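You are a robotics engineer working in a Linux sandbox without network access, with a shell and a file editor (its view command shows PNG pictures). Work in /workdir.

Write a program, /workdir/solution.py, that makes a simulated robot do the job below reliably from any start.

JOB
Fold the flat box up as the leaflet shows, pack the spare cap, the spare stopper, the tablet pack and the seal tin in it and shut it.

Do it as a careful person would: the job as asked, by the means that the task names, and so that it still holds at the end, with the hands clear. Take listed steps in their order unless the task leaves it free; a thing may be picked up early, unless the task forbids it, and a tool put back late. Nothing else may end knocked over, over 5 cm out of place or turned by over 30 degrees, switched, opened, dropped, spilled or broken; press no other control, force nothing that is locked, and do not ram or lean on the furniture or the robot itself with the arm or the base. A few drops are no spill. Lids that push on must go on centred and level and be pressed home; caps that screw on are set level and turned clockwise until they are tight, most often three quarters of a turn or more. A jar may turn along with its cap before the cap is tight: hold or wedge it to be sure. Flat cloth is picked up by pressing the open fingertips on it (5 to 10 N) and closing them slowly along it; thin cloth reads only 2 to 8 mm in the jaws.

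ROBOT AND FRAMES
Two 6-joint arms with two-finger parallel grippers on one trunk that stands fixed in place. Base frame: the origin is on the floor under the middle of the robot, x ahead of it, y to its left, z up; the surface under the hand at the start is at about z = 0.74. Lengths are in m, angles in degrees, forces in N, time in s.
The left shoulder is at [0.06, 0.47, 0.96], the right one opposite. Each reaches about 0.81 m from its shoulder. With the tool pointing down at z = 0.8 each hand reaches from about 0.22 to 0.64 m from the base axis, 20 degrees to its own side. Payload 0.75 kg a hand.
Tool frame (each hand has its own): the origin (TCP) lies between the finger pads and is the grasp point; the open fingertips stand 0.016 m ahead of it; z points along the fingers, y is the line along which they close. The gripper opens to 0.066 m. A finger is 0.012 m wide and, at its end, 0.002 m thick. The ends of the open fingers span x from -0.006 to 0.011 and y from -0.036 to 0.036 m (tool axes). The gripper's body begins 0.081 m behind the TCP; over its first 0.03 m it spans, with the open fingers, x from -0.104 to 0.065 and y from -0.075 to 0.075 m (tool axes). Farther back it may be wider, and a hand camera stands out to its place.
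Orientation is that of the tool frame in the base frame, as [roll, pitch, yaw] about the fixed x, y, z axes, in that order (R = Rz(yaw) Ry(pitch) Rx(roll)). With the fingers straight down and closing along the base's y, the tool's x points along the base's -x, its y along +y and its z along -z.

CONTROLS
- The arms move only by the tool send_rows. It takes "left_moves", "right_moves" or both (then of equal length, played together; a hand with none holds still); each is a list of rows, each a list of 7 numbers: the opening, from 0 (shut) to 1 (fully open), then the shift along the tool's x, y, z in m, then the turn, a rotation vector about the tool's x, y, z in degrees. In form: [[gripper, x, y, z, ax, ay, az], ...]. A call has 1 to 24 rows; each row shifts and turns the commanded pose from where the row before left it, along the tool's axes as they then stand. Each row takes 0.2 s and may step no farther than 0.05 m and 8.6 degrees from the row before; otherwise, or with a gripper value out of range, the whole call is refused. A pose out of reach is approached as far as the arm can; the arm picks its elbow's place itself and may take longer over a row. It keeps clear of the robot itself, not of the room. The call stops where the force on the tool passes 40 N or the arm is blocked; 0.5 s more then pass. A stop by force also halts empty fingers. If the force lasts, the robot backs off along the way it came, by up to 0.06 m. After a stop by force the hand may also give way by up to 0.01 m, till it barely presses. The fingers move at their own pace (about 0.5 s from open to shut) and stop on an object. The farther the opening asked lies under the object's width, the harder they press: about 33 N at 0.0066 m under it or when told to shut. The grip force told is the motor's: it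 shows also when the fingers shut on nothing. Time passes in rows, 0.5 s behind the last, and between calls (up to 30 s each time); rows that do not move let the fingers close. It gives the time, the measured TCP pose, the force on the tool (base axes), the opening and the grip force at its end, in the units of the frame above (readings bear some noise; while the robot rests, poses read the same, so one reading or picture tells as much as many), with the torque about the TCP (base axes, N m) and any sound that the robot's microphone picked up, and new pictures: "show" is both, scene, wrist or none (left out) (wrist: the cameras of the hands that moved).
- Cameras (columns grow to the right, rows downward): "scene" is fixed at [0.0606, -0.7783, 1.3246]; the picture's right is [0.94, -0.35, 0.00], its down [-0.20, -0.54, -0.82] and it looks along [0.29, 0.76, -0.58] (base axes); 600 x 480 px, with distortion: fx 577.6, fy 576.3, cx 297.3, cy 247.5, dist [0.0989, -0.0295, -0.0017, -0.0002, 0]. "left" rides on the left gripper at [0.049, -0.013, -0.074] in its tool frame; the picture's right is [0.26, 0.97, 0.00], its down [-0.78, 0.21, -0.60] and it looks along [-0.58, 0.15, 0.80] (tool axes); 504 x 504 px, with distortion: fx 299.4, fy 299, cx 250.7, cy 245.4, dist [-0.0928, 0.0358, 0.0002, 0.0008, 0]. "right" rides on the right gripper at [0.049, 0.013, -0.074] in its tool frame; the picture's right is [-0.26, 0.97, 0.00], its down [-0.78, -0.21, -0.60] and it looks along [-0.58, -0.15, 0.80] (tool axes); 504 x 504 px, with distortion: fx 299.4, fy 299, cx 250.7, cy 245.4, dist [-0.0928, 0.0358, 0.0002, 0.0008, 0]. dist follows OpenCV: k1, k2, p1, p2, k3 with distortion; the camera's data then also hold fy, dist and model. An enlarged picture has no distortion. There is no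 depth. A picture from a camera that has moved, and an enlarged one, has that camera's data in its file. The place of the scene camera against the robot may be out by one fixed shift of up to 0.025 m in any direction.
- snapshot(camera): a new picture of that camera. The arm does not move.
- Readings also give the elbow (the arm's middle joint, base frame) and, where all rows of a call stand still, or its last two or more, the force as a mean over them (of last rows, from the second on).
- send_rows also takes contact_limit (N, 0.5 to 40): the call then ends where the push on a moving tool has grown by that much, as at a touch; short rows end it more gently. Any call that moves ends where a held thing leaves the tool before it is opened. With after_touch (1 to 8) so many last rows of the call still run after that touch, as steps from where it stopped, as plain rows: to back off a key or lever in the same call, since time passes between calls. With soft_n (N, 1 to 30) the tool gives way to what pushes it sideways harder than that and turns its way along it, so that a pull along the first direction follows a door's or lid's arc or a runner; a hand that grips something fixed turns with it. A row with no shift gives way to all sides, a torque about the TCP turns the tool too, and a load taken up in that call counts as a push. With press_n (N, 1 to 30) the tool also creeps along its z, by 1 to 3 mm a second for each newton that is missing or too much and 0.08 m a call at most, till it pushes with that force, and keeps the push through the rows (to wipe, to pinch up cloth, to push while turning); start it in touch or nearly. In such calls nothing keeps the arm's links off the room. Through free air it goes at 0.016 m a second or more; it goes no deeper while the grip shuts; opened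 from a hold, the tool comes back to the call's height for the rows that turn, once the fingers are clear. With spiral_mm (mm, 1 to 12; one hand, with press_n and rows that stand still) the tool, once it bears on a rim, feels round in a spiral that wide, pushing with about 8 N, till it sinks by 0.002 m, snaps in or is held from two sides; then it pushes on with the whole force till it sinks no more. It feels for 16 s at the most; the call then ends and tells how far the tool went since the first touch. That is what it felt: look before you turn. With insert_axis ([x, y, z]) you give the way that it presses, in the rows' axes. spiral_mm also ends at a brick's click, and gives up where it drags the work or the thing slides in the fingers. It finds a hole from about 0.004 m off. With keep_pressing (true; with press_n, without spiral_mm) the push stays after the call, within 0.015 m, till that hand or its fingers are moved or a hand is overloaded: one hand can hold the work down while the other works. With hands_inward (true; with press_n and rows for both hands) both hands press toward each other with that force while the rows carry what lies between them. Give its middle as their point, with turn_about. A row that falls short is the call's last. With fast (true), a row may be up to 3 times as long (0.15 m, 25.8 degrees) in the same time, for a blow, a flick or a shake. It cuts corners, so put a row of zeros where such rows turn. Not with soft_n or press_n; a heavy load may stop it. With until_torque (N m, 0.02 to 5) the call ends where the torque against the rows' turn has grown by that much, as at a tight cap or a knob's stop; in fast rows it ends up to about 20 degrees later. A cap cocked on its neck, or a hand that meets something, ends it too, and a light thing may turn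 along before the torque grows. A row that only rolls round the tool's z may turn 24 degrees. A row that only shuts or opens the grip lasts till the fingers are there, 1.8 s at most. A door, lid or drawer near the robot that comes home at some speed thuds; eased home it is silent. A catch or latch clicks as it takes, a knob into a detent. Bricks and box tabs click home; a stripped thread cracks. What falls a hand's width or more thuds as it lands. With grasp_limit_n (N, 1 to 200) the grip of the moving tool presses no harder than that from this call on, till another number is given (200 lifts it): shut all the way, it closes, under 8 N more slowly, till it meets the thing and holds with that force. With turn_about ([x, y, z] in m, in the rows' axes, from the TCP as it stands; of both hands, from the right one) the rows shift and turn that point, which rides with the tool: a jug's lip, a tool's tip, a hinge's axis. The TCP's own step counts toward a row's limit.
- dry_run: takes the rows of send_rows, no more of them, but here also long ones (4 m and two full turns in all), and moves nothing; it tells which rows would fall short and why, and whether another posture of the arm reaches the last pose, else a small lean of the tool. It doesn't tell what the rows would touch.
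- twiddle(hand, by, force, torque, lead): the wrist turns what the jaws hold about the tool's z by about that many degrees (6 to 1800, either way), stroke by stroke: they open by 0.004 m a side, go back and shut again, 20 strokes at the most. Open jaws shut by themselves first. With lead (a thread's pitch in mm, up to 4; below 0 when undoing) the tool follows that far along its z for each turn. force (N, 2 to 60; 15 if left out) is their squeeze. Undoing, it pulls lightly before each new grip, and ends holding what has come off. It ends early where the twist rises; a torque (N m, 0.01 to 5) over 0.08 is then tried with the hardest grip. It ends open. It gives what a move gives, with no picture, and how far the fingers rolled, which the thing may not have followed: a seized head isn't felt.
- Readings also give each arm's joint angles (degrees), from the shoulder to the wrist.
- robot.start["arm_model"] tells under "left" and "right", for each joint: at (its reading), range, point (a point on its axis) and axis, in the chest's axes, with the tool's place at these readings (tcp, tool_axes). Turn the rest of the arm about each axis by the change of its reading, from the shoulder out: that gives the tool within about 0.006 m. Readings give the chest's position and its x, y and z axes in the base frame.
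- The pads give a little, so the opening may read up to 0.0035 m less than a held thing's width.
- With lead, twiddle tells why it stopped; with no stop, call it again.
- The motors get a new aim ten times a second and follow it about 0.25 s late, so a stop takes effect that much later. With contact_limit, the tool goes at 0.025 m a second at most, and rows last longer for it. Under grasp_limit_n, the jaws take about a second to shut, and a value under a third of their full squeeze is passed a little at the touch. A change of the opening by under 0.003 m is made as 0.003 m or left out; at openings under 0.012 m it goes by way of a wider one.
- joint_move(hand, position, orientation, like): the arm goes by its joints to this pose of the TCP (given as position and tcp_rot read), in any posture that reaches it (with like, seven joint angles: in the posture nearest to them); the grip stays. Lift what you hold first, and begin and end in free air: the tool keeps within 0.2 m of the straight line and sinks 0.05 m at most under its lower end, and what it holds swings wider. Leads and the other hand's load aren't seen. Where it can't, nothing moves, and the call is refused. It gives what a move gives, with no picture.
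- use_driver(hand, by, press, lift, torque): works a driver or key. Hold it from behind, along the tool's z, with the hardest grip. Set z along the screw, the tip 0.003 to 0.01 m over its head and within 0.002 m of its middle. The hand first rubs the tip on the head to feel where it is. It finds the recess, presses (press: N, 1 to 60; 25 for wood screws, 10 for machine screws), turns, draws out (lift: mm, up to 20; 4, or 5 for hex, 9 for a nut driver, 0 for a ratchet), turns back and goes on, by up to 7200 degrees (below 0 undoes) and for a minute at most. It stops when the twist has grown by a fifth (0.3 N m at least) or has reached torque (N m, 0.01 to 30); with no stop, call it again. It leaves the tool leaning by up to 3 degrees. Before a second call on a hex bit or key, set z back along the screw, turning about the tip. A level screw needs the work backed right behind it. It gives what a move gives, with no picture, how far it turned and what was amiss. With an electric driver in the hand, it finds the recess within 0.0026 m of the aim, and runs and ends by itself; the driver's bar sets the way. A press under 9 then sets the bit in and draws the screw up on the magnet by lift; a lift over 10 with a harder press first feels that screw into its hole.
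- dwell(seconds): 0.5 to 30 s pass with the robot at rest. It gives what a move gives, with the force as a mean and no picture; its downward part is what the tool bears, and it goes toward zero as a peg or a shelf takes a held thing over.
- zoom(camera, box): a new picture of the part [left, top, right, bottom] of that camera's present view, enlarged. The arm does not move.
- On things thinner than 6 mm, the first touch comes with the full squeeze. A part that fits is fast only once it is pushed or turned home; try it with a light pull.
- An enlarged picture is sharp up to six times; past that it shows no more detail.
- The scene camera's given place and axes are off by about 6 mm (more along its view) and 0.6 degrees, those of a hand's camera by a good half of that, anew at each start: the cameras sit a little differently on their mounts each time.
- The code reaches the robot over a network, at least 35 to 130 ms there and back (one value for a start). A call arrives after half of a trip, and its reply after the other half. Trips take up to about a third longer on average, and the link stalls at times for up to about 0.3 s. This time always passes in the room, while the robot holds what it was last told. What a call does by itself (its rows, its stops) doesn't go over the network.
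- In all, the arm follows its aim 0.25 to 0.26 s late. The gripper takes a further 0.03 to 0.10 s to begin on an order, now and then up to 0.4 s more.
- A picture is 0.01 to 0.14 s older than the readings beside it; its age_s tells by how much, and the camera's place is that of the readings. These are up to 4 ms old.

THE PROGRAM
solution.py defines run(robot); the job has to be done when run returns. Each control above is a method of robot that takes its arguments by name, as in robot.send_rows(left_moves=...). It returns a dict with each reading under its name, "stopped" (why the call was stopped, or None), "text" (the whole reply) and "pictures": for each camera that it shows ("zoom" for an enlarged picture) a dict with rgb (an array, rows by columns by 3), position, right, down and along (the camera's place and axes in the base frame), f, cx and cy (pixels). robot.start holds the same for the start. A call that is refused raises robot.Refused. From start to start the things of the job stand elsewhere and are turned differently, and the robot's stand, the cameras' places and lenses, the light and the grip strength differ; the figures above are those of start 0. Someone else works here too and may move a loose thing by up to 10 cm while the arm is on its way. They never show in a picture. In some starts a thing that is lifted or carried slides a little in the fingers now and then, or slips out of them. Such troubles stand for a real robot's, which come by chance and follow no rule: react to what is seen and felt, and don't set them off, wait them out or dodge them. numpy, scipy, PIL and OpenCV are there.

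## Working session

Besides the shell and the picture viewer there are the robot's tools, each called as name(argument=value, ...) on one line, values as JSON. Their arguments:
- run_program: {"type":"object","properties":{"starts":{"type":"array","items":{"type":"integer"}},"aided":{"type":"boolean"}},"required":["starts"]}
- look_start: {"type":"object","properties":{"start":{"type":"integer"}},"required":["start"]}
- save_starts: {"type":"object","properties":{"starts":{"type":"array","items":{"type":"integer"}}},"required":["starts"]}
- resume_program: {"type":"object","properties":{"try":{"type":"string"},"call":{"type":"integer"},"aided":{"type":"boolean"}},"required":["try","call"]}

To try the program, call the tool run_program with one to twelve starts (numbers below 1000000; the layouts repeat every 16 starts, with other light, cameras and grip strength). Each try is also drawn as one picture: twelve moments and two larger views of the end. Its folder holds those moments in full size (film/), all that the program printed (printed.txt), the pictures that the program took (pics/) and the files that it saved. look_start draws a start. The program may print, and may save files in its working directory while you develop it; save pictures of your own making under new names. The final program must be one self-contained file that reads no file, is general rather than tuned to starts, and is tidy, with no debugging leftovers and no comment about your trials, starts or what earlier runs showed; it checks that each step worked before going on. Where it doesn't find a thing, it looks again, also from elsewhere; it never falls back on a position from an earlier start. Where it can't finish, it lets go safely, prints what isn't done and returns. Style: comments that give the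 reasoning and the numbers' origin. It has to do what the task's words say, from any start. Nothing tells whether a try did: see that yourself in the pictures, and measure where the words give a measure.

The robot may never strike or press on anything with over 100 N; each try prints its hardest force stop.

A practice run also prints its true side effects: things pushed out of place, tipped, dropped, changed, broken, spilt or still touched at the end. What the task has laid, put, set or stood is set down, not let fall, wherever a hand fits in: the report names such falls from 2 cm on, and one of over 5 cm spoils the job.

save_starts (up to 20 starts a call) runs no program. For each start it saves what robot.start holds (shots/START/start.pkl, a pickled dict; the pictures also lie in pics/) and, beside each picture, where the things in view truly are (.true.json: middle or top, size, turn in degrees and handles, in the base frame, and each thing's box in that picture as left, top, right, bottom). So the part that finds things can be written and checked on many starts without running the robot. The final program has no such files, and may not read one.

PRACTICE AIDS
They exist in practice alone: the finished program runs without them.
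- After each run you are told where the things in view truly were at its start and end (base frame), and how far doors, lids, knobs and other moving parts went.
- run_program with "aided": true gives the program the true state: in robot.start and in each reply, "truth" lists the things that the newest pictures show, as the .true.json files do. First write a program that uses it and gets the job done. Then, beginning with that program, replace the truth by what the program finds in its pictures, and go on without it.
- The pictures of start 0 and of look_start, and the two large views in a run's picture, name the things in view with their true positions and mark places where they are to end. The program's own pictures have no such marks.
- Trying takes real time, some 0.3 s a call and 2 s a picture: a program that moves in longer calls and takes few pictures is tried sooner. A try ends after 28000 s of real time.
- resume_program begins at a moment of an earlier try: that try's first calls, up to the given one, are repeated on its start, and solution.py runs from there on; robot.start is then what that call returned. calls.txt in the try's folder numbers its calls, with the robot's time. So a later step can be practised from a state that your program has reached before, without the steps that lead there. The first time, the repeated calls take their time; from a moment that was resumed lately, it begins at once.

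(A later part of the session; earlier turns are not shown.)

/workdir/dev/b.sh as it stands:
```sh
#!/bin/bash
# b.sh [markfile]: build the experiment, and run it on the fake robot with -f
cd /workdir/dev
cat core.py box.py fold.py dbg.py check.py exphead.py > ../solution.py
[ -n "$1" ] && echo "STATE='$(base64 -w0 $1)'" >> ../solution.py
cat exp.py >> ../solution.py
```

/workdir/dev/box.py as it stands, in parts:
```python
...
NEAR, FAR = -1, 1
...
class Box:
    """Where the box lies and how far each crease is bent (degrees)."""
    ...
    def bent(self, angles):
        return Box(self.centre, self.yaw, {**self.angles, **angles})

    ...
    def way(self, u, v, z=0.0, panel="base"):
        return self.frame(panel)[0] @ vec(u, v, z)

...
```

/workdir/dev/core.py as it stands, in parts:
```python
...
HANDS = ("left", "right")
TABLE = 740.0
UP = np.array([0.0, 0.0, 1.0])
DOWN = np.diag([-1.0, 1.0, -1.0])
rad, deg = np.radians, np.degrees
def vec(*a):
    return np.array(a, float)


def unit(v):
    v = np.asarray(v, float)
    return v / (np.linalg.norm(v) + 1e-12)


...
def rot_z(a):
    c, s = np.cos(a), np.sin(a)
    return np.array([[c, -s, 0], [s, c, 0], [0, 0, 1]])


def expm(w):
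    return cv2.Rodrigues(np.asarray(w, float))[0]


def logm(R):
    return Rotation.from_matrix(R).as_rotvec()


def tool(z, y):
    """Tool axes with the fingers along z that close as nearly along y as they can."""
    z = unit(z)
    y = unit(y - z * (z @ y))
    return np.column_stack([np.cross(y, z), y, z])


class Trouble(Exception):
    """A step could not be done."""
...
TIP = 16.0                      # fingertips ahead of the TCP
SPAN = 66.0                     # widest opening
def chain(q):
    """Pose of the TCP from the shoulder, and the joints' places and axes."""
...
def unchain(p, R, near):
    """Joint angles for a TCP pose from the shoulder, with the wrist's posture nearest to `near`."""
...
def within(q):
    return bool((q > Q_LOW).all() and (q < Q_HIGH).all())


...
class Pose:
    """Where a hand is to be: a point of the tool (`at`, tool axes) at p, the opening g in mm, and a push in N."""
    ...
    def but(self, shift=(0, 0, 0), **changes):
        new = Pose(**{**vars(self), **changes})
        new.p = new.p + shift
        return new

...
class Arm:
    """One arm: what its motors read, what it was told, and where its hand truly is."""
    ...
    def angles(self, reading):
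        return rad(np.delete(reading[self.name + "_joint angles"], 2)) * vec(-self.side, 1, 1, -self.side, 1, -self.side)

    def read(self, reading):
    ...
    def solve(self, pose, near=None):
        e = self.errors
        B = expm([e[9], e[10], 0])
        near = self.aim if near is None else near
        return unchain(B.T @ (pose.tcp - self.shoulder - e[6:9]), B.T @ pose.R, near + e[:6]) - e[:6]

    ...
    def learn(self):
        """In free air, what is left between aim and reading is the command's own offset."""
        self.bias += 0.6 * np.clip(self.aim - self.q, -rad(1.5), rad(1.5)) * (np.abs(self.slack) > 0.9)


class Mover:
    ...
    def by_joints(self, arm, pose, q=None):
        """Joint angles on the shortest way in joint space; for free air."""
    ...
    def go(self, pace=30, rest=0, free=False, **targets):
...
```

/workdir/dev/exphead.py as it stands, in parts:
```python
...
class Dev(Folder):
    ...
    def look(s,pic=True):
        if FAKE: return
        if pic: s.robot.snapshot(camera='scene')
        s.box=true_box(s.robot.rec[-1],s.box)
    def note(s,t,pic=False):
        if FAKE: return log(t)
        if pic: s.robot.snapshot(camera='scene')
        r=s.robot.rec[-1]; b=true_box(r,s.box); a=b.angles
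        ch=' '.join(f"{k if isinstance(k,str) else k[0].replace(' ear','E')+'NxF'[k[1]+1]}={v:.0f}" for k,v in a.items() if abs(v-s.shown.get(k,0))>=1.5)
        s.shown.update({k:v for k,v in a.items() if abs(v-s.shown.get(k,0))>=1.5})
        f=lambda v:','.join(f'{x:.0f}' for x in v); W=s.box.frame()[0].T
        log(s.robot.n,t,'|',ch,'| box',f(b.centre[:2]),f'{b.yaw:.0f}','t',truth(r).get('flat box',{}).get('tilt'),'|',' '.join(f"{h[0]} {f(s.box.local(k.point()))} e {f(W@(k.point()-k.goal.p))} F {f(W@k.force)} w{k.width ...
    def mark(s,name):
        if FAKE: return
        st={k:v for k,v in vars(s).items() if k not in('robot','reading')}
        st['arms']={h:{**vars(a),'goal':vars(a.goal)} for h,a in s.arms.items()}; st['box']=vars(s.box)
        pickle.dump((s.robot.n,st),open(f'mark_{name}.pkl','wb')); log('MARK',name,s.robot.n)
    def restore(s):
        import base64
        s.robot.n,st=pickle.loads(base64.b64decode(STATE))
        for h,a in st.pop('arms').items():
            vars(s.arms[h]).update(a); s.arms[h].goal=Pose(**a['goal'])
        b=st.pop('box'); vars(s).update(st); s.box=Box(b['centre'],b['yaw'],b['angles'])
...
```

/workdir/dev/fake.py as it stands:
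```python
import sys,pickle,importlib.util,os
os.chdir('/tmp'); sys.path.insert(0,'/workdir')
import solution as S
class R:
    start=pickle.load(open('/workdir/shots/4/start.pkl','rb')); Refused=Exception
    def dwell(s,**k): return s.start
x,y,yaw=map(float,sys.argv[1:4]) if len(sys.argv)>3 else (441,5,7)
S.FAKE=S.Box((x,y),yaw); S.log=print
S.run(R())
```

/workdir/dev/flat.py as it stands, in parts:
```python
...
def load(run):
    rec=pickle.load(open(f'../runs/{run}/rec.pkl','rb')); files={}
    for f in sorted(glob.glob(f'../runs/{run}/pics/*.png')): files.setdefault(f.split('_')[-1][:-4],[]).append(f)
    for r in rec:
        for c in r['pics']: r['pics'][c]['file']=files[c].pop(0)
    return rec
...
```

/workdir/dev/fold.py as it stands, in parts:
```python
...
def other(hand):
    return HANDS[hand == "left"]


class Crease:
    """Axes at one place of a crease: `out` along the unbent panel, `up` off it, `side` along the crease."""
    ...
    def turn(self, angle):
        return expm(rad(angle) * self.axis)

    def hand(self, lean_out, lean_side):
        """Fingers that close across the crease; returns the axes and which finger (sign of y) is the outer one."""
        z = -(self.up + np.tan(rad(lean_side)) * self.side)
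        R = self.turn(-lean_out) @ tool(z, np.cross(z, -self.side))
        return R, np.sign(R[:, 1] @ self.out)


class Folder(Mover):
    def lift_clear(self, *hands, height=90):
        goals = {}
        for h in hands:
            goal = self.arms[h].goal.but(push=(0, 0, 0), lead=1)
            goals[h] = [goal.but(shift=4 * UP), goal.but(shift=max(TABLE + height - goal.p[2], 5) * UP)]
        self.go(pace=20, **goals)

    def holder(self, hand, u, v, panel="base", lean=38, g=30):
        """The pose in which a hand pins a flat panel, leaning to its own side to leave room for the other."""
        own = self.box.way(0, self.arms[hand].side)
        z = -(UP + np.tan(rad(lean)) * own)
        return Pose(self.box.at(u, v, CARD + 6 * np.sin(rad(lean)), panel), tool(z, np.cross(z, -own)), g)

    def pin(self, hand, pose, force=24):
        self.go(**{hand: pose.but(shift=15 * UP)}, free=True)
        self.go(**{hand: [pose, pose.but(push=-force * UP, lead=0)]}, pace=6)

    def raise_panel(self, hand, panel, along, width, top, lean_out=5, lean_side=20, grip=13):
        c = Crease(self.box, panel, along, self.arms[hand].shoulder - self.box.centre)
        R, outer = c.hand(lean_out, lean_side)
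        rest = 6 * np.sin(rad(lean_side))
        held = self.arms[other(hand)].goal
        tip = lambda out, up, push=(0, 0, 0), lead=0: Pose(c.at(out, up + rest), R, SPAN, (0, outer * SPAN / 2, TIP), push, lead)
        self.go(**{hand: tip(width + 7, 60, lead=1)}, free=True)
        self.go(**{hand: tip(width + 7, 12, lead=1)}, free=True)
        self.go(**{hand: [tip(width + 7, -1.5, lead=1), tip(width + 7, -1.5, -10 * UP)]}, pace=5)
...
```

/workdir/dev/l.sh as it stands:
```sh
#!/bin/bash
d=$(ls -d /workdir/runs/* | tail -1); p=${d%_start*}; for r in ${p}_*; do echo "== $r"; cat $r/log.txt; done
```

run_program(starts=[4], aided=true)

```text
start 4: the program ran to its end; ended at 38 s after 19 calls; force stops 0; side effects: sp box is still touched; picture: runs/021_start4/film.png
truly, at the start (base frame, m): flat box middle [0.441, 0.005, 0.741], turned -173.0 degrees; spare cap middle [0.39, 0.353, 0.752], turned 129.0 degrees; flat box inside top [0.442, 0.003, 0.743], turned -173.0 degrees; spare stopper middle [0.501, 0.221, 0.753], turned 144.0 degrees; tablet pack middle [0.339, -0.312, 0.75], turned -94.0 degrees; seal tin middle [0.435, -0.375, 0.749], turned -31.0 degrees; flat box wall top middle [0.426, 0.125, 0.741], turned to -0.0 degrees (shut 90.0, open 0.0); flat box inner wall middle [0.423, 0.149, 0.741], turned to 0.0 degrees (shut 90.0, open 0.0); flat box front wall middle [0.429, 0.1, 0.741], turned to -0.0 degrees (shut 90.0, open 0.0); flat box right front ear middle [0.317, 0.088, 0.741], turned to -0.0 degrees (shut 90.0, open 0.0); flat box right back ear middle [0.341, -0.103, 0.741], turned to 0.0 degrees (shut 90.0, open 0.0); flat box left front ear middle [0.541, 0.116, 0.741], turned to -0.0 degrees (shut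 90.0, open 0.0); flat box right side middle [0.329, -0.009, 0.741], turned to 0.0 degrees (shut 90.0, open 0.0); flat box right lid wing middle [0.363, -0.195, 0.741], turned to 0.0 degrees (shut 90.0, open 0.0); flat box back wall middle [0.453, -0.09, 0.741], turned to -0.0 degrees (shut 90.0, open 0.0); flat box left side middle [0.554, 0.019, 0.741], turned to 0.0 degrees (shut 90.0, open 0.0)
truly, at the end (base frame, m): flat box middle [0.44, 0.005, 0.741], turned -172.0 degrees; spare cap middle [0.39, 0.353, 0.752], turned 129.0 degrees; flat box inside top [0.44, 0.003, 0.743], turned -172.0 degrees; spare stopper middle [0.501, 0.221, 0.753], turned 144.0 degrees; tablet pack middle [0.339, -0.312, 0.75], turned -94.0 degrees; seal tin middle [0.435, -0.375, 0.749], turned -31.0 degrees; flat box left front ear middle [0.539, 0.116, 0.742], turned to 0.0 degrees (shut 90.0, open 0.0); flat box left side middle [0.552, 0.019, 0.742], turned to 0.1 degrees (shut 90.0, open 0.0); flat box back wall middle [0.453, -0.09, 0.742], turned to 0.0 degrees (shut 90.0, open 0.0); flat box front wall middle [0.427, 0.1, 0.742], turned to 0.0 degrees (shut 90.0, open 0.0); flat box right side middle [0.328, -0.01, 0.742], turned to 0.0 degrees (shut 90.0, open 0.0); flat box wall top middle [0.424, 0.124, 0.742], turned to -0.0 degrees (shut 90.0, open 0.0); flat box right back ear middle [0.341, -0.105, 0.742], turned to 0.0 degrees (shut 90.0, open 0.0); flat box left back ear middle [0.564, -0.075, 0.742], turned to 0.0 degrees (shut 90.0, open 0.0); flat box inner wall middle [0.421, 0.148, 0.742], turned to -0.0 degrees (shut 90.0, open 0.0); flat box lid middle [0.464, -0.18, 0.741], turned to -0.0 degrees (shut 90.0, open 0.0)
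truly, parts that move: flat box wall top turns from 90 (shut) to 0 (open) degrees: -0 at the start, -0 to -0 on the way, -0 at the end; flat box inner wall turns from 90 (shut) to 0 (open) degrees: 0 at the start, 0 to 0 on the way, -0 at the end; flat box front wall turns from 90 (shut) to 0 (open) degrees: -0 at the start, -0 to -0 on the way, 0 at the end; flat box right front ear turns from 90 (shut) to 0 (open) degrees: -0 at the start, -0 to -0 on the way, 0 at the end; flat box right back ear turns from 90 (shut) to 0 (open) degrees: 0 at the start, 0 to 0 on the way, 0 at the end; flat box left front ear turns from 90 (shut) to 0 (open) degrees: -0 at the start, -0 to -0 on the way, 0 at the end; flat box right side turns from 90 (shut) to 0 (open) degrees: 0 at the start, 0 to 5.7 on the way, 0 at the end; flat box right lid wing turns from 90 (shut) to 0 (open) degrees: 0 at the start, 0 to 0 on the way, 0 at the end
```

```bash
/workdir/dev/l.sh
```

```text
== /workdir/runs/021_start4
1 start |  | box 441,5 7 t 0 | l -31,130,231 e 0,0,0 F 1,1,-0 w66 r -127,-117,268 e 0,0,0 F 1,-0,0 w66
3 pinned |  | box 441,5 7 t 0 | l -31,130,231 e -0,0,0 F -2,2,-1 w66 r -1,-26,3 e -1,-1,-3 F -0,0,20 w30
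6 down |  | box 441,5 7 t 0 | l -141,41,1 e -1,1,-1 F 2,-2,9 w66 r -1,-26,3 e -1,-1,-3 F 0,1,21 w30
7 edge |  | box 441,5 7 t 0 | l -133,43,0 e 0,3,-2 F -24,10,10 w66 r -1,-26,3 e -1,-1,-4 F 13,3,20 w30
8 20 | sideN=6 | box 442,4 7 t 0 | l -132,44,5 e -1,4,-12 F -13,-0,-9 w66 r -2,-27,3 e -2,-2,-4 F 21,7,20 w30
9 50 | sideN=0 | box 442,4 6 t 0 | l -96,51,25 e 21,11,-6 F 0,1,-5 w66 r -3,-28,3 e -3,-3,-4 F 2,-2,24 w31
10 top |  | box 442,4 6 t 0 | l -60,47,29 e 11,7,2 F -5,8,3 w66 r -3,-27,3 e -3,-2,-4 F -5,-5,25 w31
11 held |  | box 442,4 6 t 0 | l -60,47,29 e 11,7,2 F -5,8,3 w66 r -3,-27,3 e -3,-2,-4 F -5,-5,25 w31
13 done |  | box 442,4 6 t 0 | l -106,41,88 e -0,1,-2 F 0,-0,-6 w66 r -3,-27,3 e -3,-2,-4 F -2,-3,26 w31
17 down |  | box 442,4 6 t 0 | l 139,46,0 e -1,1,-3 F 6,-6,8 w66 r -3,-26,3 e -3,-2,-4 F -1,-2,24 w31
18 edge |  | box 441,4 7 t 0 | l 132,49,0 e -1,4,-3 F 30,-6,6 w66 r -3,-25,4 e -3,-1,-3 F -16,-6,28 w31
   STOP 19 stopped in row 1 (left hand): the arm was blocked (hand on something outside); the commanded pose is now the m
```

```bash
cd /workdir/dev; python3 - <<'E'
import pickle,numpy as np,glob
exec(open('core.py').read())
np.set_printoptions(precision=1,suppress=True)
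for f in sorted(glob.glob('../runs/*/rec.pkl')):
    rec=pickle.load(open(f,'rb'))
    for r in rec:
        if r.get('stopped') and 'force' not in r['stopped'][:70]: print(f,r['n'],r['stopped'][:260])
rec=pickle.load(open('../runs/021_start4/rec.pkl','rb'))
A={h:Arm(h,rec[0]) for h in HANDS}
for r in rec[1:]:
    if r['call']!='send_rows': continue
    s=''
    for h,a in A.items():
        p,R=a.told
        for row in r['kw'].get(h+'_moves',[]): p=p+R@np.array(row[1:4])*1000; R=R@expm(rad(row[4:]))
        a.told=(p,R); a.read(r); pm,Rm=chain(a.q)[:2]
        s+=f' {h} {p-pm} {np.linalg.norm(p-pm):.0f}mm {deg(np.linalg.norm(logm(Rm.T@R))):.1f}deg dq {deg(unchain(p,R,a.q)-a.q)}' if h=='left' else f' R {np.linalg.norm(p-pm):.0f}'
    print(r['n'],len(r['kw'].get('left_moves',[])),s)
E
```

```text
../runs/021_start4/rec.pkl 19 stopped in row 1 (left hand): the arm was blocked (hand on something outside); the commanded pose is now the measured one
2 0  left [ 1.2 -1.2 10. ] 10mm 1.1deg dq [-0.  -0.7 -0.9  0.1  0.5 -0.2] R 11
3 0  left [ 1.2 -1.2  9.9] 10mm 1.1deg dq [-0.  -0.7 -0.9  0.1  0.4 -0.2] R 28
4 14  left [ 1.  -0.9  2.6] 3mm 0.8deg dq [-0.1 -0.2 -0.2  0.8  0.2 -1.5] R 28
5 2  left [ 1.4 -1.   3.1] 4mm 0.6deg dq [ 0.  -0.3 -0.1  0.4 -0.  -0.7] R 28
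6 6  left [-0.1  2.7 -0.7] 3mm 0.7deg dq [ 0.1 -0.   0.1  0.3  0.5  0.3] R 28
7 5  left [62.6 31.   9. ] 70mm 6.9deg dq [ 7.2 -0.3 -1.3  2.4 -0.6 -0.8] R 53
8 11  left [52.7 14.6 30.4] 63mm 6.5deg dq [ 5.4 -2.6 -1.3  1.4 -0.4 -0.4] R 57
9 9  left [ 6.  -8.4 21.7] 24mm 2.4deg dq [-0.2 -1.9 -0.9  0.7  0.4 -0.8] R 37
10 14  left [ 5.3 -3.   7.6] 10mm 1.0deg dq [ 0.1 -0.3 -0.9  0.5  0.3 -0.7] R 32
12 10  left [ 3.4 -4.1 19.5] 20mm 2.2deg dq [-0.  -2.3  0.3  0.2 -0.3 -0.2] R 27
13 4  left [ 5.1 -5.9 23.4] 25mm 2.4deg dq [-0.1 -2.  -1.1  0.6  0.6 -1. ] R 27
15 7  left [ 4.3 -2.7 11.6] 13mm 1.1deg dq [ 0.1 -0.4 -1.2 -0.1  0.5 -0.3] R 27
16 2  left [ 7.2 -2.  11.1] 13mm 1.7deg dq [ 0.1 -0.7 -0.7  0.1 -0.5 -0.4] R 27
17 6  left [-0.8  3.1 -0.6] 3mm 1.3deg dq [ 0.1 -0.2  0.4  0.7  0.3 -1.4] R 27
18 5  left [-72.5 -49.1 -13.7] 89mm 8.6deg dq [-7.5  0.3  1.9 -0.4  2.1 -1.5] R 42
19 11  left [-45.7 -46.3  24.9] 70mm 5.1deg dq [-5.8 -3.1  1.4 -0.3  1.5 -1.8] R 47
```

```bash
cd /workdir/dev
python3 - <<'E'
s=open('fold.py').read()
s=s[:s.index('    def raise_panel')]
s+='''    def crease(self, hand, panel, along):
        return Crease(self.box, panel, along, self.box.way(*self.arms[hand].side * vec(0.01, 1)))

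    def pinch_up(self, hand, panel, along, width, tilt=35, lean_side=20, grip=15, span=62, wait=3):
        c = self.crease(hand, panel, along)
        rest = 6 * np.sin(rad(lean_side))
        R, outer = c.hand(0, lean_side)
        foot = c.at(width + 5 - span, 1.5 + rest)

        def pose(tilt, g, press=0, share=0, up=0, gap=span):
            turned = c.turn(tilt) @ R
            at = vec(0, -outer * gap * (0.5 - share), TIP)
            return Pose(foot + up * UP + turned[:, 1] * outer * gap * share, turned, g, at, -press * UP, press == 0)

        self.go(**{hand: pose(-4, span, up=70)}, free=True)
        self.go(**{hand: pose(-4, span, up=15)}, free=True)
        self.go(**{hand: [pose(-4, span, up=2), pose(-4, span, 24, 0.3)]}, pace=5)
        self.note("down")
        self.go(**{hand: pose(-4, 0, 24, 0.3, gap=span - 9)}, pace=50, grasp_limit_n=grip)
        self.note("shut")
        for t in (10, 22, tilt):
            self.go(**{hand: pose(t, 0, 22, gap=span - 10)}, pace=2.5)
            self.note(t)
        self.robot.dwell(seconds=wait)
        self.note("held")
        self.go(**{hand: pose(tilt - 8, SPAN, 12)}, pace=50)
        self.note("open")
        self.go(**{hand: [pose(10, SPAN, 0, up=10).but(shift=8 * c.out), pose(0, SPAN, up=50).but(shift=8 * c.out)]}, pace=15)

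    def push_over(self, hand, panel, along, width, top, lean_out=8, lean_side=20):
        c = self.crease(hand, panel, along)
        R, outer = c.hand(lean_out, lean_side)
        rest = 6 * np.sin(rad(lean_side))
        held = self.arms[other(hand)].goal
        first = self.box.angles[panel]
        tip = lambda out, up, push=(0, 0, 0): Pose(c.at(out, up + rest), R, SPAN, (0, outer * SPAN / 2, TIP), push)
        edge = width * np.cos(rad(first))
        self.go(**{hand: tip(edge + 9, 50)}, free=True)
        self.go(**{hand: tip(edge + 9, 4)}, pace=15, free=True)

        def arc(a):
            push = c.turn(a) @ (5 * c.up - np.interp(a, (30, 65), (6, 0)) * c.out)
            under = np.interp(a, (30, 90), (max(width * np.sin(rad(first)) - 4, 6), 11))
            a = rad(a)
            if a < np.pi / 2:
                return tip(width * np.cos(a) + 1.5, width * np.sin(a) - under, push)
            return tip((width - under) * np.cos(a) + 1.5 * np.sin(a), (width - under) * np.sin(a) - 1.5 * np.cos(a), push)

        def play(poses, pace):
            self.go(**{hand: poses, other(hand): [held.but(push=held.push - 0.7 * p.push * vec(1, 1, 0)) for p in poses]}, pace=pace)

        play([arc(first).but(push=(0, 0, 0)), arc(first).but(push=-7 * c.out)], 5)
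        self.note("edge")
        play([arc(a) for a in np.linspace(first, 60, 4)], 4)
        self.note("60")
        play([arc(a) for a in np.linspace(60, top, 8)], 5)
        self.note("top")
        self.robot.dwell(seconds=4)
        self.note("held")
        play([arc(a).but(push=(0, 0, 0)) for a in np.linspace(top, 0.59 * top - 12, 5)], 8)
        self.lift_clear(hand)
        self.box = self.box.bent({panel: 0.59 * top})
'''
open('fold.py','w').write(s)
E
cat > exp.py <<'E'
def main(robot):
    m=Dev(robot)
    m.note('start',True)
    m.pin('right',m.holder('right',0,-30))
    for s,ls in((NEAR,20),(FAR,35)):
        m.pinch_up('left',('side',s),45,41.5,lean_side=ls)
        m.box=m.box.bent({('side',s):22}); m.look(False); m.note('pinched')
        m.push_over('left',('side',s),45,41.5,133,lean_side=ls)
        m.note('done'); m.look(False)
    m.mark('sides')
E
./b.sh; python3 fake.py | grep -v '^[a-z0-9]*$'
```

```text
   CLEAR pinch_up 387 left wrist:5
   CLEAR pinch_up 391 left wrist:5
```

```bash
cd /workdir/dev; cat >> fold.py <<'E'

    def drag(self, centre, yaw):
        """Both hands press on the blank, far apart, and slide it."""
        spots = {"left": (0, 20), "right": (0, -165)}
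        goal = Box(centre, yaw, self.box.angles)
        start = self.box
        poses = {h: self.holder(h, *spots[h], lean=25) for h in HANDS}
        self.go(**{h: p.but(shift=40 * UP) for h, p in poses.items()}, free=True)
        self.go(**{h: [p, p.but(push=-11 * UP, lead=0)] for h, p in poses.items()}, pace=8)
        for _ in range(2):
            self.box = goal
            ends = {h: self.holder(h, *spots[h], lean=25) for h in HANDS}
            self.go(**{h: p.but(push=-11 * UP + 3.5 * unit(p.p - poses[h].p), lead=0) for h, p in ends.items()}, pace=8)
            self.note("dragged")
            break
        self.go(**{h: p.but(push=-8 * UP, lead=0) for h, p in ends.items()}, pace=8)
        self.lift_clear(*HANDS)

    def grasp_axes(self, hand, p, across=None):
        """The most upright hand that reaches p, leaning toward its shoulder if it has to."""
        arm = self.arms[hand]
        back = unit((arm.shoulder - p) * vec(1, 1, 0))
        for lean in range(0, 50, 5):
            y = np.cross(UP, back) if across is None else across
            R = tool(-(UP + np.tan(rad(lean)) * (back - y * (y @ back))), y)
            R = min((R, R * vec(-1, -1, 1)), key=lambda R: abs(arm.solve(Pose(p, R, 0))[5]))
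            if all(within(q) and q[2] > rad(35) for q in (arm.solve(Pose(p + up * UP, R, 0)) for up in (0, 70))):
                return R
        raise Trouble("out of reach")

    def shift_item(self, hand, source, target, width, across=None):
        R = self.grasp_axes(hand, source, across)
        pose = Pose(source, R, SPAN)
        self.go(**{hand: pose.but(shift=70 * UP)}, free=True)
        self.go(**{hand: pose}, pace=12)
        self.go(**{hand: pose.but(g=0)}, pace=50, grasp_limit_n=10)
        self.note("gripped")
        there = Pose(target, R, 0)
        self.go(**{hand: [pose.but(shift=40 * UP, g=0), there.but(shift=40 * UP), there]}, pace=15)
        self.go(**{hand: there.but(g=SPAN)}, pace=50)
        self.lift_clear(hand)
E
cat > exp.py <<'E'
def main(robot):
    m=Dev(robot)
    m.note('start',True)
    m.shift_item('left',vec(501,221,747),vec(480,420,747),39)
    m.shift_item('right',vec(339,-312,746),vec(330,-440,746),42,rot_z(rad(-94))[:,1])
    m.drag((395,50),0); m.look(); m.note('there'); m.mark('placed')
    m.pin('right',m.holder('right',0,-30))
    for s,ls in((NEAR,20),(FAR,20)):
        m.pinch_up('left',('side',s),45,41.5,lean_side=ls)
        m.box=m.box.bent({('side',s):22}); m.look(False); m.note('pinched')
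        m.push_over('left',('side',s),45,41.5,133,lean_side=ls)
        m.note('done'); m.look(False)
    m.mark('sides')
E
./b.sh; python3 fake.py | grep -v '^[a-z0-9]*$'
```

```text
Traceback (most recent call last):
  File "/workdir/solution.py", line 557, in run
    try: main(robot)
         ~~~~^^^^^^^
  File "/workdir/solution.py", line 617, in main
    m.pinch_up('left',('side',s),45,41.5,lean_side=ls)
    ~~~~~~~~~~^^^^^^^^^^^^^^^^^^^^^^^^^^^^^^^^^^^^^^^^
  File "/workdir/solution.py", line 387, in pinch_up
    self.go(**{hand: pose(t, 0, 22, gap=span - 10)}, pace=2.5)
    ~~~~~~~^^^^^^^^^^^^^^^^^^^^^^^^^^^^^^^^^^^^^^^^^^^^^^^^^^^
  File "/workdir/solution.py", line 263, in go
    paths = {h: self.straight(self.arms[h], t if isinstance(t, list) else [t], pace) for h, t in targets.items()}
                ~~~~~~~~~~~~~^^^^^^^^^^^^^^^^^^^^^^^^^^^^^^^^^^^^^^^^^^^^^^^^^^^^^^^
  File "/workdir/solution.py", line 216, in straight
    raise Trouble(f"the {arm.name} arm does not reach {step.p.round()}")
solution.Trouble: the left arm does not reach [471.  95. 745.]
```

```bash
cd /workdir/dev; cat > /tmp/t.py <<'E'
import sys,pickle; sys.path.insert(0,'/workdir')
from solution import *
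st=pickle.load(open('/workdir/shots/4/start.pkl','rb')); a=Arm('left',st)
for xc,yc in((330,50),(395,50),(395,110),(460,110)):
    b=Box((xc,yc),0); c=Crease(b,('side',FAR),45,vec(0,1,0)); print(xc,yc,'elbow/wrist; cols tilt -4,10,20,30,40')
    for ls in(-20,-10,0,10,20,30,40,50):
        R,o=c.hand(0,ls); s=''
        for t in(-4,10,20,30,40):
            q=a.solve(Pose(c.at(-15,3),c.turn(t)@R,60,(0,-o*30,16)),rad(vec(-40,0,60,0,60,0))); s+=f'  {deg(q[2]):3.0f}/{deg(q[4]):3.0f}/{deg(q[3]):4.0f}'
        print(f'{ls:4d}',s)
E
python3 /tmp/t.py
```

```text
330 50 elbow/wrist; cols tilt -4,10,20,30,40
 -20    33/ 95/  10   54/ 78/  20   64/ 71/  29   71/ 66/  39   77/ 65/  50
 -10    52/ 79/   4   68/ 64/  16   76/ 56/  27   83/ 52/  40   88/ 51/  55
   0    64/ 66/  -3   78/ 50/  10   86/ 41/  24   93/-37/-137   98/-37/-116
  10    74/ 55/ -12   87/ 37/  -0   94/ 27/  17  101/-22/-132  106/-25/ -98
  20    82/ 46/ -26   94/ 27/ -19  101/ 15/  -4  107/ -8/-113  112/-17/ -60
  30    89/ 41/ -43   99/ 23/ -50  106/ 11/ -70  112/  9/-156  116/-20/ -11
  40    93/ 40/ -63  103/ 28/ -80  109/ 22/-105  114/ 23/-139  118/ 30/-163
  50    96/ 45/ -80  104/ 37/ -97  110/ 35/-113  114/ 37/-131  118/ 42/-147
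395 50 elbow/wrist; cols tilt -4,10,20,30,40
 -20    11/105/  12   17/ 95/  21   44/ 78/  28   56/ 69/  38   64/ 65/  50
 -10    11/ 99/   5   47/ 73/  15   60/ 61/  25   70/ 54/  38   77/-50/-127
   0    37/ 80/  -3   60/ 58/   8   72/ 47/  20   80/ 39/  37   87/-36/-121
  10    52/ 66/ -11   71/ 46/  -2   80/ 33/  11   89/ 24/  35   95/-22/-108
  20    62/ 57/ -23   78/ 36/ -17   87/ 22/  -9   95/ 10/  20  101/-11/ -71
  30    70/ 50/ -37   84/ 32/ -40   92/ 18/ -49   99/  7/ -92  105/-13/   5
  40    75/ 48/ -53   87/ 33/ -64   94/ 24/ -82  101/ 21/-113  106/ 25/-146
  50    79/ 50/ -69   89/ 40/ -82   95/ 35/ -96  100/ 34/-115  105/ 37/-133
395 110 elbow/wrist; cols tilt -4,10,20,30,40
 -20    29/ 96/  13   55/ 75/  22   66/ 66/  31   75/ 60/  42   82/ 57/  55
 -10    47/ 81/   6   67/ 62/  16   77/ 52/  27   85/ 45/  42   92/-43/-120
   0    59/ 69/  -2   76/ 50/   8   86/ 39/  21   94/ 31/  42  100/-30/-110
  10    68/ 60/ -12   83/ 40/  -4   92/ 26/   8  100/-17/-140  106/-18/ -88
  20    75/ 53/ -25   89/ 33/ -23   98/ 18/ -21  105/  4/  -4  111/-12/ -31
  30    80/ 49/ -39   93/ 31/ -47  101/ 19/ -63  108/ 13/-110  114/-19/  20
  40    84/ 49/ -55   95/ 36/ -68  102/ 28/ -86  109/ 26/-113  114/ 31/-139
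  50    86/ 53/ -69   96/ 44/ -82  102/ 40/ -95  107/ 39/-111  112/ 42/-127
460 110 elbow/wrist; cols tilt -4,10,20,30,40
 -20    11/104/  14   11/ 94/  22   42/ 74/  29   57/ 64/  40   66/ 58/  52
 -10    11/ 98/   6   40/ 74/  15   57/ 59/  24   69/ 49/  37   78/-44/-125
   0    11/ 93/  -2   54/ 61/   6   68/ 46/  16   78/ 35/  33   86/-29/-120
  10    37/ 75/ -11   63/ 50/  -5   75/ 35/   4   85/ 22/  22   93/-15/-111
  20    49/ 66/ -22   70/ 43/ -20   81/ 27/ -18   90/ 12/ -14   97/ -4/ -42
  30    56/ 60/ -34   74/ 40/ -38   84/ 27/ -46   92/ 15/ -72   99/ 14/-133
  40    61/ 58/ -47   76/ 42/ -56   85/ 33/ -69   93/ 26/ -91   99/ 27/-120
  50    64/ 60/ -60   77/ 48/ -70   84/ 42/ -81   91/ 39/ -96   96/ 39/-113
```

```bash
cd /workdir/dev; python3 - <<'E'
s=open('fold.py').read()
s=s.replace('''tilt=35, lean_side=20, grip=15, span=62, wait=3):
        c = self.crease(hand, panel, along)
        rest = 6 * np.sin(rad(lean_side))
        R, outer = c.hand(0, lean_side)
        foot = c.at(width + 5 - span, 1.5 + rest)

        def pose(tilt, g, press=0, share=0, up=0, gap=span):
            turned = c.turn(tilt) @ R
''','''tilt=35, leans=(12, 2), grip=15, span=62, wait=3):
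        c = self.crease(hand, panel, along)
        foot = c.at(width + 5 - span, 2.5)

        def pose(tilt, g, press=0, share=0, up=0, gap=span):
            R, outer = c.hand(0, np.interp(tilt, (5, 30), leans))
            turned = c.turn(tilt) @ R
''')
open('fold.py','w').write(s)
E
sed -i 's/45,41.5,lean_side=ls)/50,41.5)/; s/(0,-30)/(0,-40)/; s/holder(.right.,0,-30)/holder("right",0,-40)/; s/(NEAR,20),(FAR,20)/(NEAR,15),(FAR,15)/' exp.py
./b.sh; python3 fake.py | grep -v '^[a-z0-9]*$'
```

```text
Traceback (most recent call last):
  File "/workdir/solution.py", line 556, in run
    try: main(robot)
         ~~~~^^^^^^^
  File "/workdir/solution.py", line 616, in main
    m.pinch_up('left',('side',s),50,41.5)
    ~~~~~~~~~~^^^^^^^^^^^^^^^^^^^^^^^^^^^
  File "/workdir/solution.py", line 386, in pinch_up
    self.go(**{hand: pose(t, 0, 22, gap=span - 10)}, pace=2.5)
    ~~~~~~~^^^^^^^^^^^^^^^^^^^^^^^^^^^^^^^^^^^^^^^^^^^^^^^^^^^
  File "/workdir/solution.py", line 263, in go
    paths = {h: self.straight(self.arms[h], t if isinstance(t, list) else [t], pace) for h, t in targets.items()}
                ~~~~~~~~~~~~~^^^^^^^^^^^^^^^^^^^^^^^^^^^^^^^^^^^^^^^^^^^^^^^^^^^^^^^
  File "/workdir/solution.py", line 216, in straight
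    raise Trouble(f"the {arm.name} arm does not reach {step.p.round()}")
solution.Trouble: the left arm does not reach [471. 100. 744.]
```

```bash
cd /workdir/dev; sed -i 's/raise Trouble(f"the {arm.name} arm does not reach {step.p.round()}")/raise Trouble(f"the {arm.name} arm does not reach {step.p.round()} {deg(q).round()}")/' core.py; ./b.sh; python3 fake.py | tail -2; cat > /tmp/t.py <<'E'
import sys,pickle; sys.path.insert(0,'/workdir')
from solution import *
st=pickle.load(open('/workdir/shots/4/start.pkl','rb')); a=Arm('left',st)
for j in st['arm_model']['left']['joints'] if 'joints' in st['arm_model']['left'] else []: print(j['range'])
b=Box((395,50),0)
for s in(NEAR,FAR):
    c=Crease(b,('side',s),45,vec(0,1,0))
    for t,ls in((-4,12),(15,8),(35,2)):
        R,o=c.hand(0,ls); print(s,t,deg(a.solve(Pose(c.at(-15,3),c.turn(t)@R,60,(0,-o*30,16)),rad(vec(-40,0,60,0,60,-130)))))
E
python3 /tmp/t.py
```

```text
solution.Trouble: the left arm does not reach [471. 100. 744.] [ -50.   45.   85.   48.   34. -174.]

-1 -4 [ -57.1   30.9  110.3   -7.1   26.7 -140.6]
-1 15 [ -50.5   37.    96.1  -21.2   52.2 -127.6]
-1 35 [ -45.8   49.4   75.5  -26.2   80.7 -126.2]
1 -4 [ -35.9   58.    54.6  -13.4   64.1 -120.8]
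1 15 [ -41.8   47.8   74.1    5.8   41.7 -134.6]
1 35 [ -49.6   44.6   85.6   48.3   33.7 -176.4]
```

```bash
cd /workdir/dev; python3 - <<'E'
s=open('fold.py').read()
s=s.replace('''def hand(self, lean_out, lean_side):''','''def hand(self, lean_out, lean_side, roll=1):''').replace("tool(z, np.cross(z, -self.side))","tool(z, np.cross(z, -roll * self.side))")
s=s.replace("c.hand(0, np.interp(tilt, (5, 30), leans))","c.hand(0, np.interp(tilt, (5, 30), leans), -1)")
s=s.replace('''    def holder(self''','''    def hover(self, **poses):
        """Through free air, by the joints, to poses that are clear of everything."""
        self.play({h: self.by_joints(self.arms[h], p) for h, p in poses.items()})
        for h in poses:
            self.arms[h].learn()

    def stand_by(self, *hands):
        self.hover(**{h: Pose(vec(330, 300 * self.arms[h].side, TABLE + 150), rot_z(rad(-30 * self.arms[h].side)) @ DOWN, SPAN) for h in hands})

    def holder(self''')
s=s.replace("self.go(**{hand: pose(-4, span, up=70)}, free=True)","self.hover(**{hand: pose(-4, span, up=80)})")
s=s.replace("self.go(**{hand: tip(edge + 9, 50)}, free=True)","self.hover(**{hand: tip(edge + 9, 80)})")
s=s.replace("        self.go(**{hand: pose.but(shift=15 * UP)}, free=True)","        self.hover(**{hand: pose.but(shift=80 * UP)})\n        self.go(**{hand: pose.but(shift=15 * UP)}, free=True)")
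s=s.replace("pose(0, SPAN, up=50).but","pose(0, SPAN, up=80).but")
open('fold.py','w').write(s)
E
cat > exp.py <<'E'
def main(robot):
    m=Dev(robot)
    m.note('start',True)
    m.shift_item('left',vec(501,221,747),vec(480,420,747),39)
    m.shift_item('right',vec(339,-312,746),vec(330,-440,746),42,rot_z(rad(-94))[:,1])
    m.drag((395,50),0); m.stand_by('right'); m.look(); m.note('there'); m.mark('placed')
    for s in(NEAR,FAR):
        m.pinch_up('left',('side',s),30,41.5)
        m.box=m.box.bent({('side',s):22}); m.look(False); m.note('pinched')
    m.stand_by('left')
    m.pin('right',m.holder("right",0,-30))
    for s in(NEAR,FAR):
        m.push_over('left',('side',s),30,41.5,133)
        m.note('done'); m.look(False)
    m.mark('sides')
E
./b.sh; python3 fake.py | grep -v '^[a-z0-9]*$'
```

```text
(no output)
```

run_program(starts=[4], aided=true)

```text
start 4: the program ran to its end; ended at 152 s after 62 calls; force stops 0; side effects: sp box is still touched; picture: runs/022_start4/film.png
truly, at the start (base frame, m): flat box middle [0.441, 0.005, 0.741], turned -173.0 degrees; spare cap middle [0.39, 0.353, 0.752], turned 129.0 degrees; flat box inside top [0.442, 0.003, 0.743], turned -173.0 degrees; spare stopper middle [0.501, 0.221, 0.753], turned 144.0 degrees; tablet pack middle [0.339, -0.312, 0.75], turned -94.0 degrees; seal tin middle [0.435, -0.375, 0.749], turned -31.0 degrees; flat box wall top middle [0.426, 0.125, 0.741], turned to -0.0 degrees (shut 90.0, open 0.0); flat box inner wall middle [0.423, 0.149, 0.741], turned to 0.0 degrees (shut 90.0, open 0.0); flat box front wall middle [0.429, 0.1, 0.741], turned to -0.0 degrees (shut 90.0, open 0.0); flat box right front ear middle [0.317, 0.088, 0.741], turned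 to -0.0 degrees (shut 90.0, open 0.0); flat box right back ear middle [0.341, -0.103, 0.741], turned to 0.0 degrees (shut 90.0, open 0.0); flat box left front ear middle [0.541, 0.116, 0.741], turned to -0.0 degrees (shut 90.0, open 0.0); flat box right side middle [0.329, -0.009, 0.741], turned to 0.0 degrees (shut 90.0, open 0.0); flat box right lid wing middle [0.363, -0.195, 0.741], turned to 0.0 degrees (shut 90.0, open 0.0); flat box back wall middle [0.453, -0.09, 0.741], turned to -0.0 degrees (shut 90.0, open 0.0); flat box left side middle [0.554, 0.019, 0.741], turned to 0.0 degrees (shut 90.0, open 0.0)
truly, at the end (base frame, m): flat box middle [0.404, 0.045, 0.741], turned -176.0 degrees; spare cap middle [0.39, 0.353, 0.752], turned 129.0 degrees; flat box inside top [0.404, 0.043, 0.743], turned -176.0 degrees; spare stopper middle [0.481, 0.42, 0.753], turned 143.0 degrees; seal tin middle [0.435, -0.375, 0.749], turned -31.0 degrees; flat box back wall middle [0.41, -0.051, 0.742], turned to 0.0 degrees (shut 90.0, open 0.0); flat box left side middle [0.5, 0.051, 0.763], turned to 77.4 degrees (shut 90.0, open 0.0); flat box right side middle [0.307, 0.038, 0.762], turned to 75.0 degrees (shut 90.0, open 0.0); flat box right back ear middle [0.313, -0.057, 0.762], turned to 0.0 degrees (shut 90.0, open 0.0); flat box left front ear middle [0.493, 0.149, 0.762], turned to -0.3 degrees (shut 90.0, open 0.0); flat box left back ear middle [0.506, -0.044, 0.762], turned to -0.3 degrees (shut 90.0, open 0.0); flat box front wall middle [0.397, 0.14, 0.742], turned to 0.0 degrees (shut 90.0, open 0.0); flat box lid middle [0.416, -0.141, 0.742], turned to -0.0 degrees (shut 90.0, open 0.0); flat box wall top middle [0.395, 0.165, 0.742], turned to -0.0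 degrees (shut 90.0, open 0.0); flat box right front ear middle [0.3, 0.136, 0.762], turned to 0.0 degrees (shut 90.0, open 0.0); flat box inner wall middle [0.394, 0.189, 0.742], turned to -0.0 degrees (shut 90.0, open 0.0)
truly, parts that move: flat box wall top turns from 90 (shut) to 0 (open) degrees: -0 at the start, -0 to -0 on the way, -0 at the end; flat box inner wall turns from 90 (shut) to 0 (open) degrees: 0 at the start, 0 to 0 on the way, -0 at the end; flat box front wall turns from 90 (shut) to 0 (open) degrees: -0 at the start, -0 to -0 on the way, 0 at the end; flat box right front ear turns from 90 (shut) to 0 (open) degrees: -0 at the start, -0 to -0 on the way, 0 at the end; flat box right back ear turns from 90 (shut) to 0 (open) degrees: 0 at the start, 0 to 0 on the way, 0 at the end; flat box left front ear turns from 90 (shut) to 0 (open) degrees: -0 at the start, -0.3 to -0 on the way, -0.3 at the end; flat box right side turns from 90 (shut) to 0 (open) degrees: 0 at the start, 0 to 130.7 on the way, 75 at the end; flat box right lid wing turns from 90 (shut) to 0 (open) degrees: 0 at the start, 0 to 0.1 on the way, 0.1 at the end
```

```bash
/workdir/dev/l.sh
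```

```text
== /workdir/runs/022_start4
1 start |  | box 441,5 7 t 0 | l -31,130,231 e 0,0,0 F 1,1,-0 w66 r -127,-117,268 e 0,0,0 F 1,-0,0 w66
4 gripped |  | box 441,5 7 t 0 | l 87,207,5 e 1,-0,-2 F -5,5,4 w38 r -127,-117,269 e -0,0,0 F -0,-1,-1 w66
10 gripped |  | box 441,5 7 t 0 | l 92,406,90 e 3,-1,-0 F 3,-1,-3 w66 r -140,-302,4 e 0,-0,-2 F 2,-1,4 w41
17 dragged |  | box 403,46 3 t 0 | l 2,22,3 e 2,2,-2 F 8,-7,8 w32 r 4,-172,3 e 4,-7,-3 F 9,-2,9 w31
21 there |  | box 403,46 3 t 0 | l -4,25,89 e 3,1,-1 F 0,-1,-5 w32 r -91,-341,151 e 0,1,1 F 8,4,-2 w64
MARK placed 21
25 down |  | box 403,46 3 t 0 | l -96,33,4 e -1,3,1 F 1,-0,25 w61 r -92,-342,151 e -1,-0,1 F 4,2,-2 w64
26 shut |  | box 399,46 4 t 0 | l -103,32,3 e -11,2,0 F -8,8,27 w48 r -92,-342,151 e -1,-0,1 F 3,2,-3 w64
27 10 | sideN=16 | box 399,46 4 t 0 | l -87,32,3 e -11,2,-1 F -9,10,25 w48 r -93,-342,151 e -2,-0,1 F 2,2,-1 w64
28 22 | sideN=5 | box 394,49 4 t 0 | l -78,35,-4 e -2,5,-8 F -0,0,10 w12 r -93,-342,151 e -2,-1,1 F 3,2,-1 w64
29 35 |  | box 390,51 5 t 0 | l -79,37,-11 e -3,7,-15 F -7,8,6 w0 r -93,-342,151 e -2,-1,1 F 2,2,-1 w64
30 held |  | box 390,51 5 t 0 | l -79,37,-11 e -3,7,-15 F -7,8,6 w0 r -93,-342,151 e -2,-1,1 F 2,2,-1 w64
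31 open |  | box 405,41 4 t 0 | l -85,27,4 e -9,-3,-0 F -0,-4,13 w64 r -93,-342,151 e -2,-1,1 F 3,1,-1 w64
32 pinched |  | box 406,43 4 t 0 | l -85,33,84 e 1,-1,0 F 5,-8,-4 w66 r -102,-338,151 e -2,-1,1 F 2,0,-1 w64
35 down |  | box 406,43 4 t 0 | l 94,30,3 e -0,0,0 F -1,2,24 w62 r -102,-338,152 e -2,-1,2 F 1,1,-2 w64
36 shut |  | box 407,43 4 t 0 | l 98,31,3 e 6,1,-0 F 16,-12,21 w54 r -102,-338,152 e -2,-1,2 F 2,1,-2 w64
37 10 | sideF=17 | box 407,43 4 t 0 | l 81,32,4 e 5,2,-0 F 10,-9,18 w53 r -102,-338,152 e -2,-1,2 F 1,0,-1 w64
38 22 | sideF=5 | box 409,43 4 t 0 | l 70,32,-2 e -6,2,-6 F -1,-2,21 w24 r -102,-338,152 e -2,-1,2 F 1,1,-1 w64
39 35 |  | box 413,44 3 t 0 | l 67,32,-12 e -9,2,-16 F 5,-9,10 w0 r -102,-338,152 e -2,-1,2 F 1,2,-1 w64
40 held |  | box 413,44 3 t 0 | l 67,32,-12 e -9,2,-16 F 5,-9,10 w0 r -102,-338,152 e -2,-1,2 F 1,2,-1 w64
41 open |  | box 404,46 4 t 0 | l 80,35,4 e 4,5,-0 F -2,6,11 w65 r -101,-338,152 e -2,-2,2 F 1,1,-0 w64
42 pinched |  | box 404,45 4 t 0 | l 85,28,83 e -1,0,-1 F -12,12,-0 w66 r -100,-341,152 e -2,-2,2 F 1,2,-0 w64
49 edge |  | box 404,45 4 t 0 | l -133,30,1 e 1,0,-0 F -10,7,6 w66 r -0,-30,3 e -0,-0,-3 F 10,4,18 w31
50 60 | sideN=52 | box 404,45 4 t 0 | l -117,30,32 e -4,-0,1 F -6,2,-4 w66 r -1,-31,3 e -1,-1,-3 F 5,3,19 w31
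51 top | sideN=129 | box 404,45 4 t 0 | l -70,28,29 e 1,-2,2 F -8,5,5 w66 r -1,-31,3 e -1,-1,-3 F 7,4,19 w31
52 held | sideN=131 | box 404,45 4 t 0 | l -70,28,29 e 1,-2,2 F -8,5,5 w66 r -1,-31,3 e -1,-1,-3 F 7,4,19 w31
54 done | sideN=75 | box 404,44 4 t 0 | l -110,30,90 e -1,-0,0 F -0,0,-6 w66 r -1,-31,3 e -1,-1,-3 F 3,2,22 w31
57 edge | sideF=7 | box 404,45 4 t 0 | l 134,29,1 e -0,-1,0 F 21,-11,-5 w66 r -1,-30,4 e -1,-1,-3 F -7,-4,24 w31
58 60 | sideF=57 | box 404,45 4 t 0 | l 116,30,33 e 2,0,2 F 18,-10,-4 w66 r -1,-30,4 e -1,-1,-3 F -2,1,22 w31
59 top | sideF=134 | box 404,45 4 t 0 | l 69,29,27 e -3,-1,-0 F 12,-8,0 w66 r -1,-30,3 e -1,-1,-3 F -3,-1,21 w31
60 held |  | box 404,45 4 t 0 | l 69,29,27 e -3,-1,-0 F 12,-8,0 w66 r -1,-30,3 e -1,-1,-3 F -3,-1,21 w31
62 done | sideF=77 | box 404,45 4 t 0 | l 109,28,88 e -0,-2,-2 F 0,-1,-5 w66 r -1,-30,3 e -1,-1,-3 F 3,2,19 w31
MARK sides 62
```

```bash
cd /workdir/dev
cat >> fold.py <<'E'

    def fold_ear(self, hand, ear, top=145, lean=15, radius=36):
        """The shut fingers sweep round the ear's crease like a peg."""
        c = self.crease(hand, ear, ear[1][0] if False else ear[1] * 126)
        own = self.box.way(-0.3, self.arms[hand].side)
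        z = -(UP + np.tan(rad(lean)) * unit(own))
        R = tool(z, np.cross(z, self.box.way(0, self.arms[hand].side)))

        def peg(a, off=9.5, push=0):
            T = c.turn(a)
            return Pose(c.origin + T @ (radius * c.out - off * c.up), R, 0, (0, 0, TIP - 12), T @ c.up * push)

        first = self.box.angles[ear]
        self.hover(**{hand: peg(first, 20).but(shift=55 * UP)})
        self.go(**{hand: peg(first, 20)}, pace=15, free=True)
        self.go(**{hand: [peg(a, push=1.5) for a in np.linspace(first, top, 11)]}, pace=7)
        self.note("top")
        self.robot.dwell(seconds=4)
        self.note("held")
        self.go(**{hand: [peg(a) for a in np.linspace(top, 0.59 * top - 15, 5)]}, pace=10)
        self.lift_clear(hand)
        self.box = self.box.bent({ear: 0.59 * top})
E
sed -i 's/ear\[1\]\[0\] if False else //' fold.py
cat > exp.py <<'E'
def main(robot):
    m=Dev(robot); m.restore(); m.look(); m.note('start')
    for s in(NEAR,FAR):
        m.fold_ear('left',('front ear',s)); m.note('done'); m.look(False)
    m.lift_clear('right'); m.stand_by('right')
    m.pin('left',m.holder("left",0,10),15)
    for s in(NEAR,FAR):
        m.fold_ear('right',('back ear',s),lean=20); m.note('done'); m.look(False)
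    m.lift_clear('left'); m.stand_by('left','right'); m.note('end',True)
    m.mark('ears')
E
sed -i 's/^class R:/class R:\n    n=0/' fake.py; sed -i 's/^S.run(R())/S.run(R())/' fake.py
./b.sh ../runs/022_start4/mark_sides.pkl; python3 fake.py | grep -v '^[a-z0-9]*$'
```

```text
   CLEAR fold_ear 492 l platform:8(rail)
   CLEAR pin 373 l ('front ear', -1):8(finger) l ('front ear', 1):7(finger)
   CLEAR pin 374 l ('front ear', -1):5(finger) l ('front ear', 1):4(finger)
   CLEAR fold_ear 491 l ('front ear', -1):5(finger) l ('front ear', 1):4(finger)
   CLEAR fold_ear 492 l ('front ear', -1):5(finger) l ('front ear', 1):4(finger)
   CLEAR fold_ear 493 l ('front ear', -1):5(finger) l ('front ear', 1):4(finger)
   CLEAR fold_ear 497 l ('front ear', -1):5(finger) l ('front ear', 1):4(finger)
   CLEAR lift_clear 354 l ('front ear', -1):5(finger) l ('front ear', 1):4(finger)
   CLEAR fold_ear 491 l ('front ear', -1):5(finger) l ('front ear', 1):4(finger)
   CLEAR fold_ear 492 l ('front ear', -1):5(finger) l ('front ear', 1):4(finger)
   CLEAR fold_ear 493 l ('front ear', -1):5(finger) l ('front ear', 1):4(finger)
   CLEAR fold_ear 497 l ('front ear', -1):5(finger) l ('front ear', 1):4(finger)
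   CLEAR lift_clear 354 l ('front ear', -1):5(finger) l ('front ear', 1):4(finger)
   CLEAR lift_clear 354 l ('front ear', -1):5(finger) l ('front ear', 1):4(finger)
```

```bash
cd /workdir/dev; sed -i 's/m.holder("left",0,10)/m.holder("left",0,5,g=12,lean=32)/' exp.py; ./b.sh ../runs/022_start4/mark_sides.pkl; python3 fake.py | grep -v '^[a-z0-9]*$' | sort -u
```

```text
   CLEAR fold_ear 492 l platform:8(rail)
```

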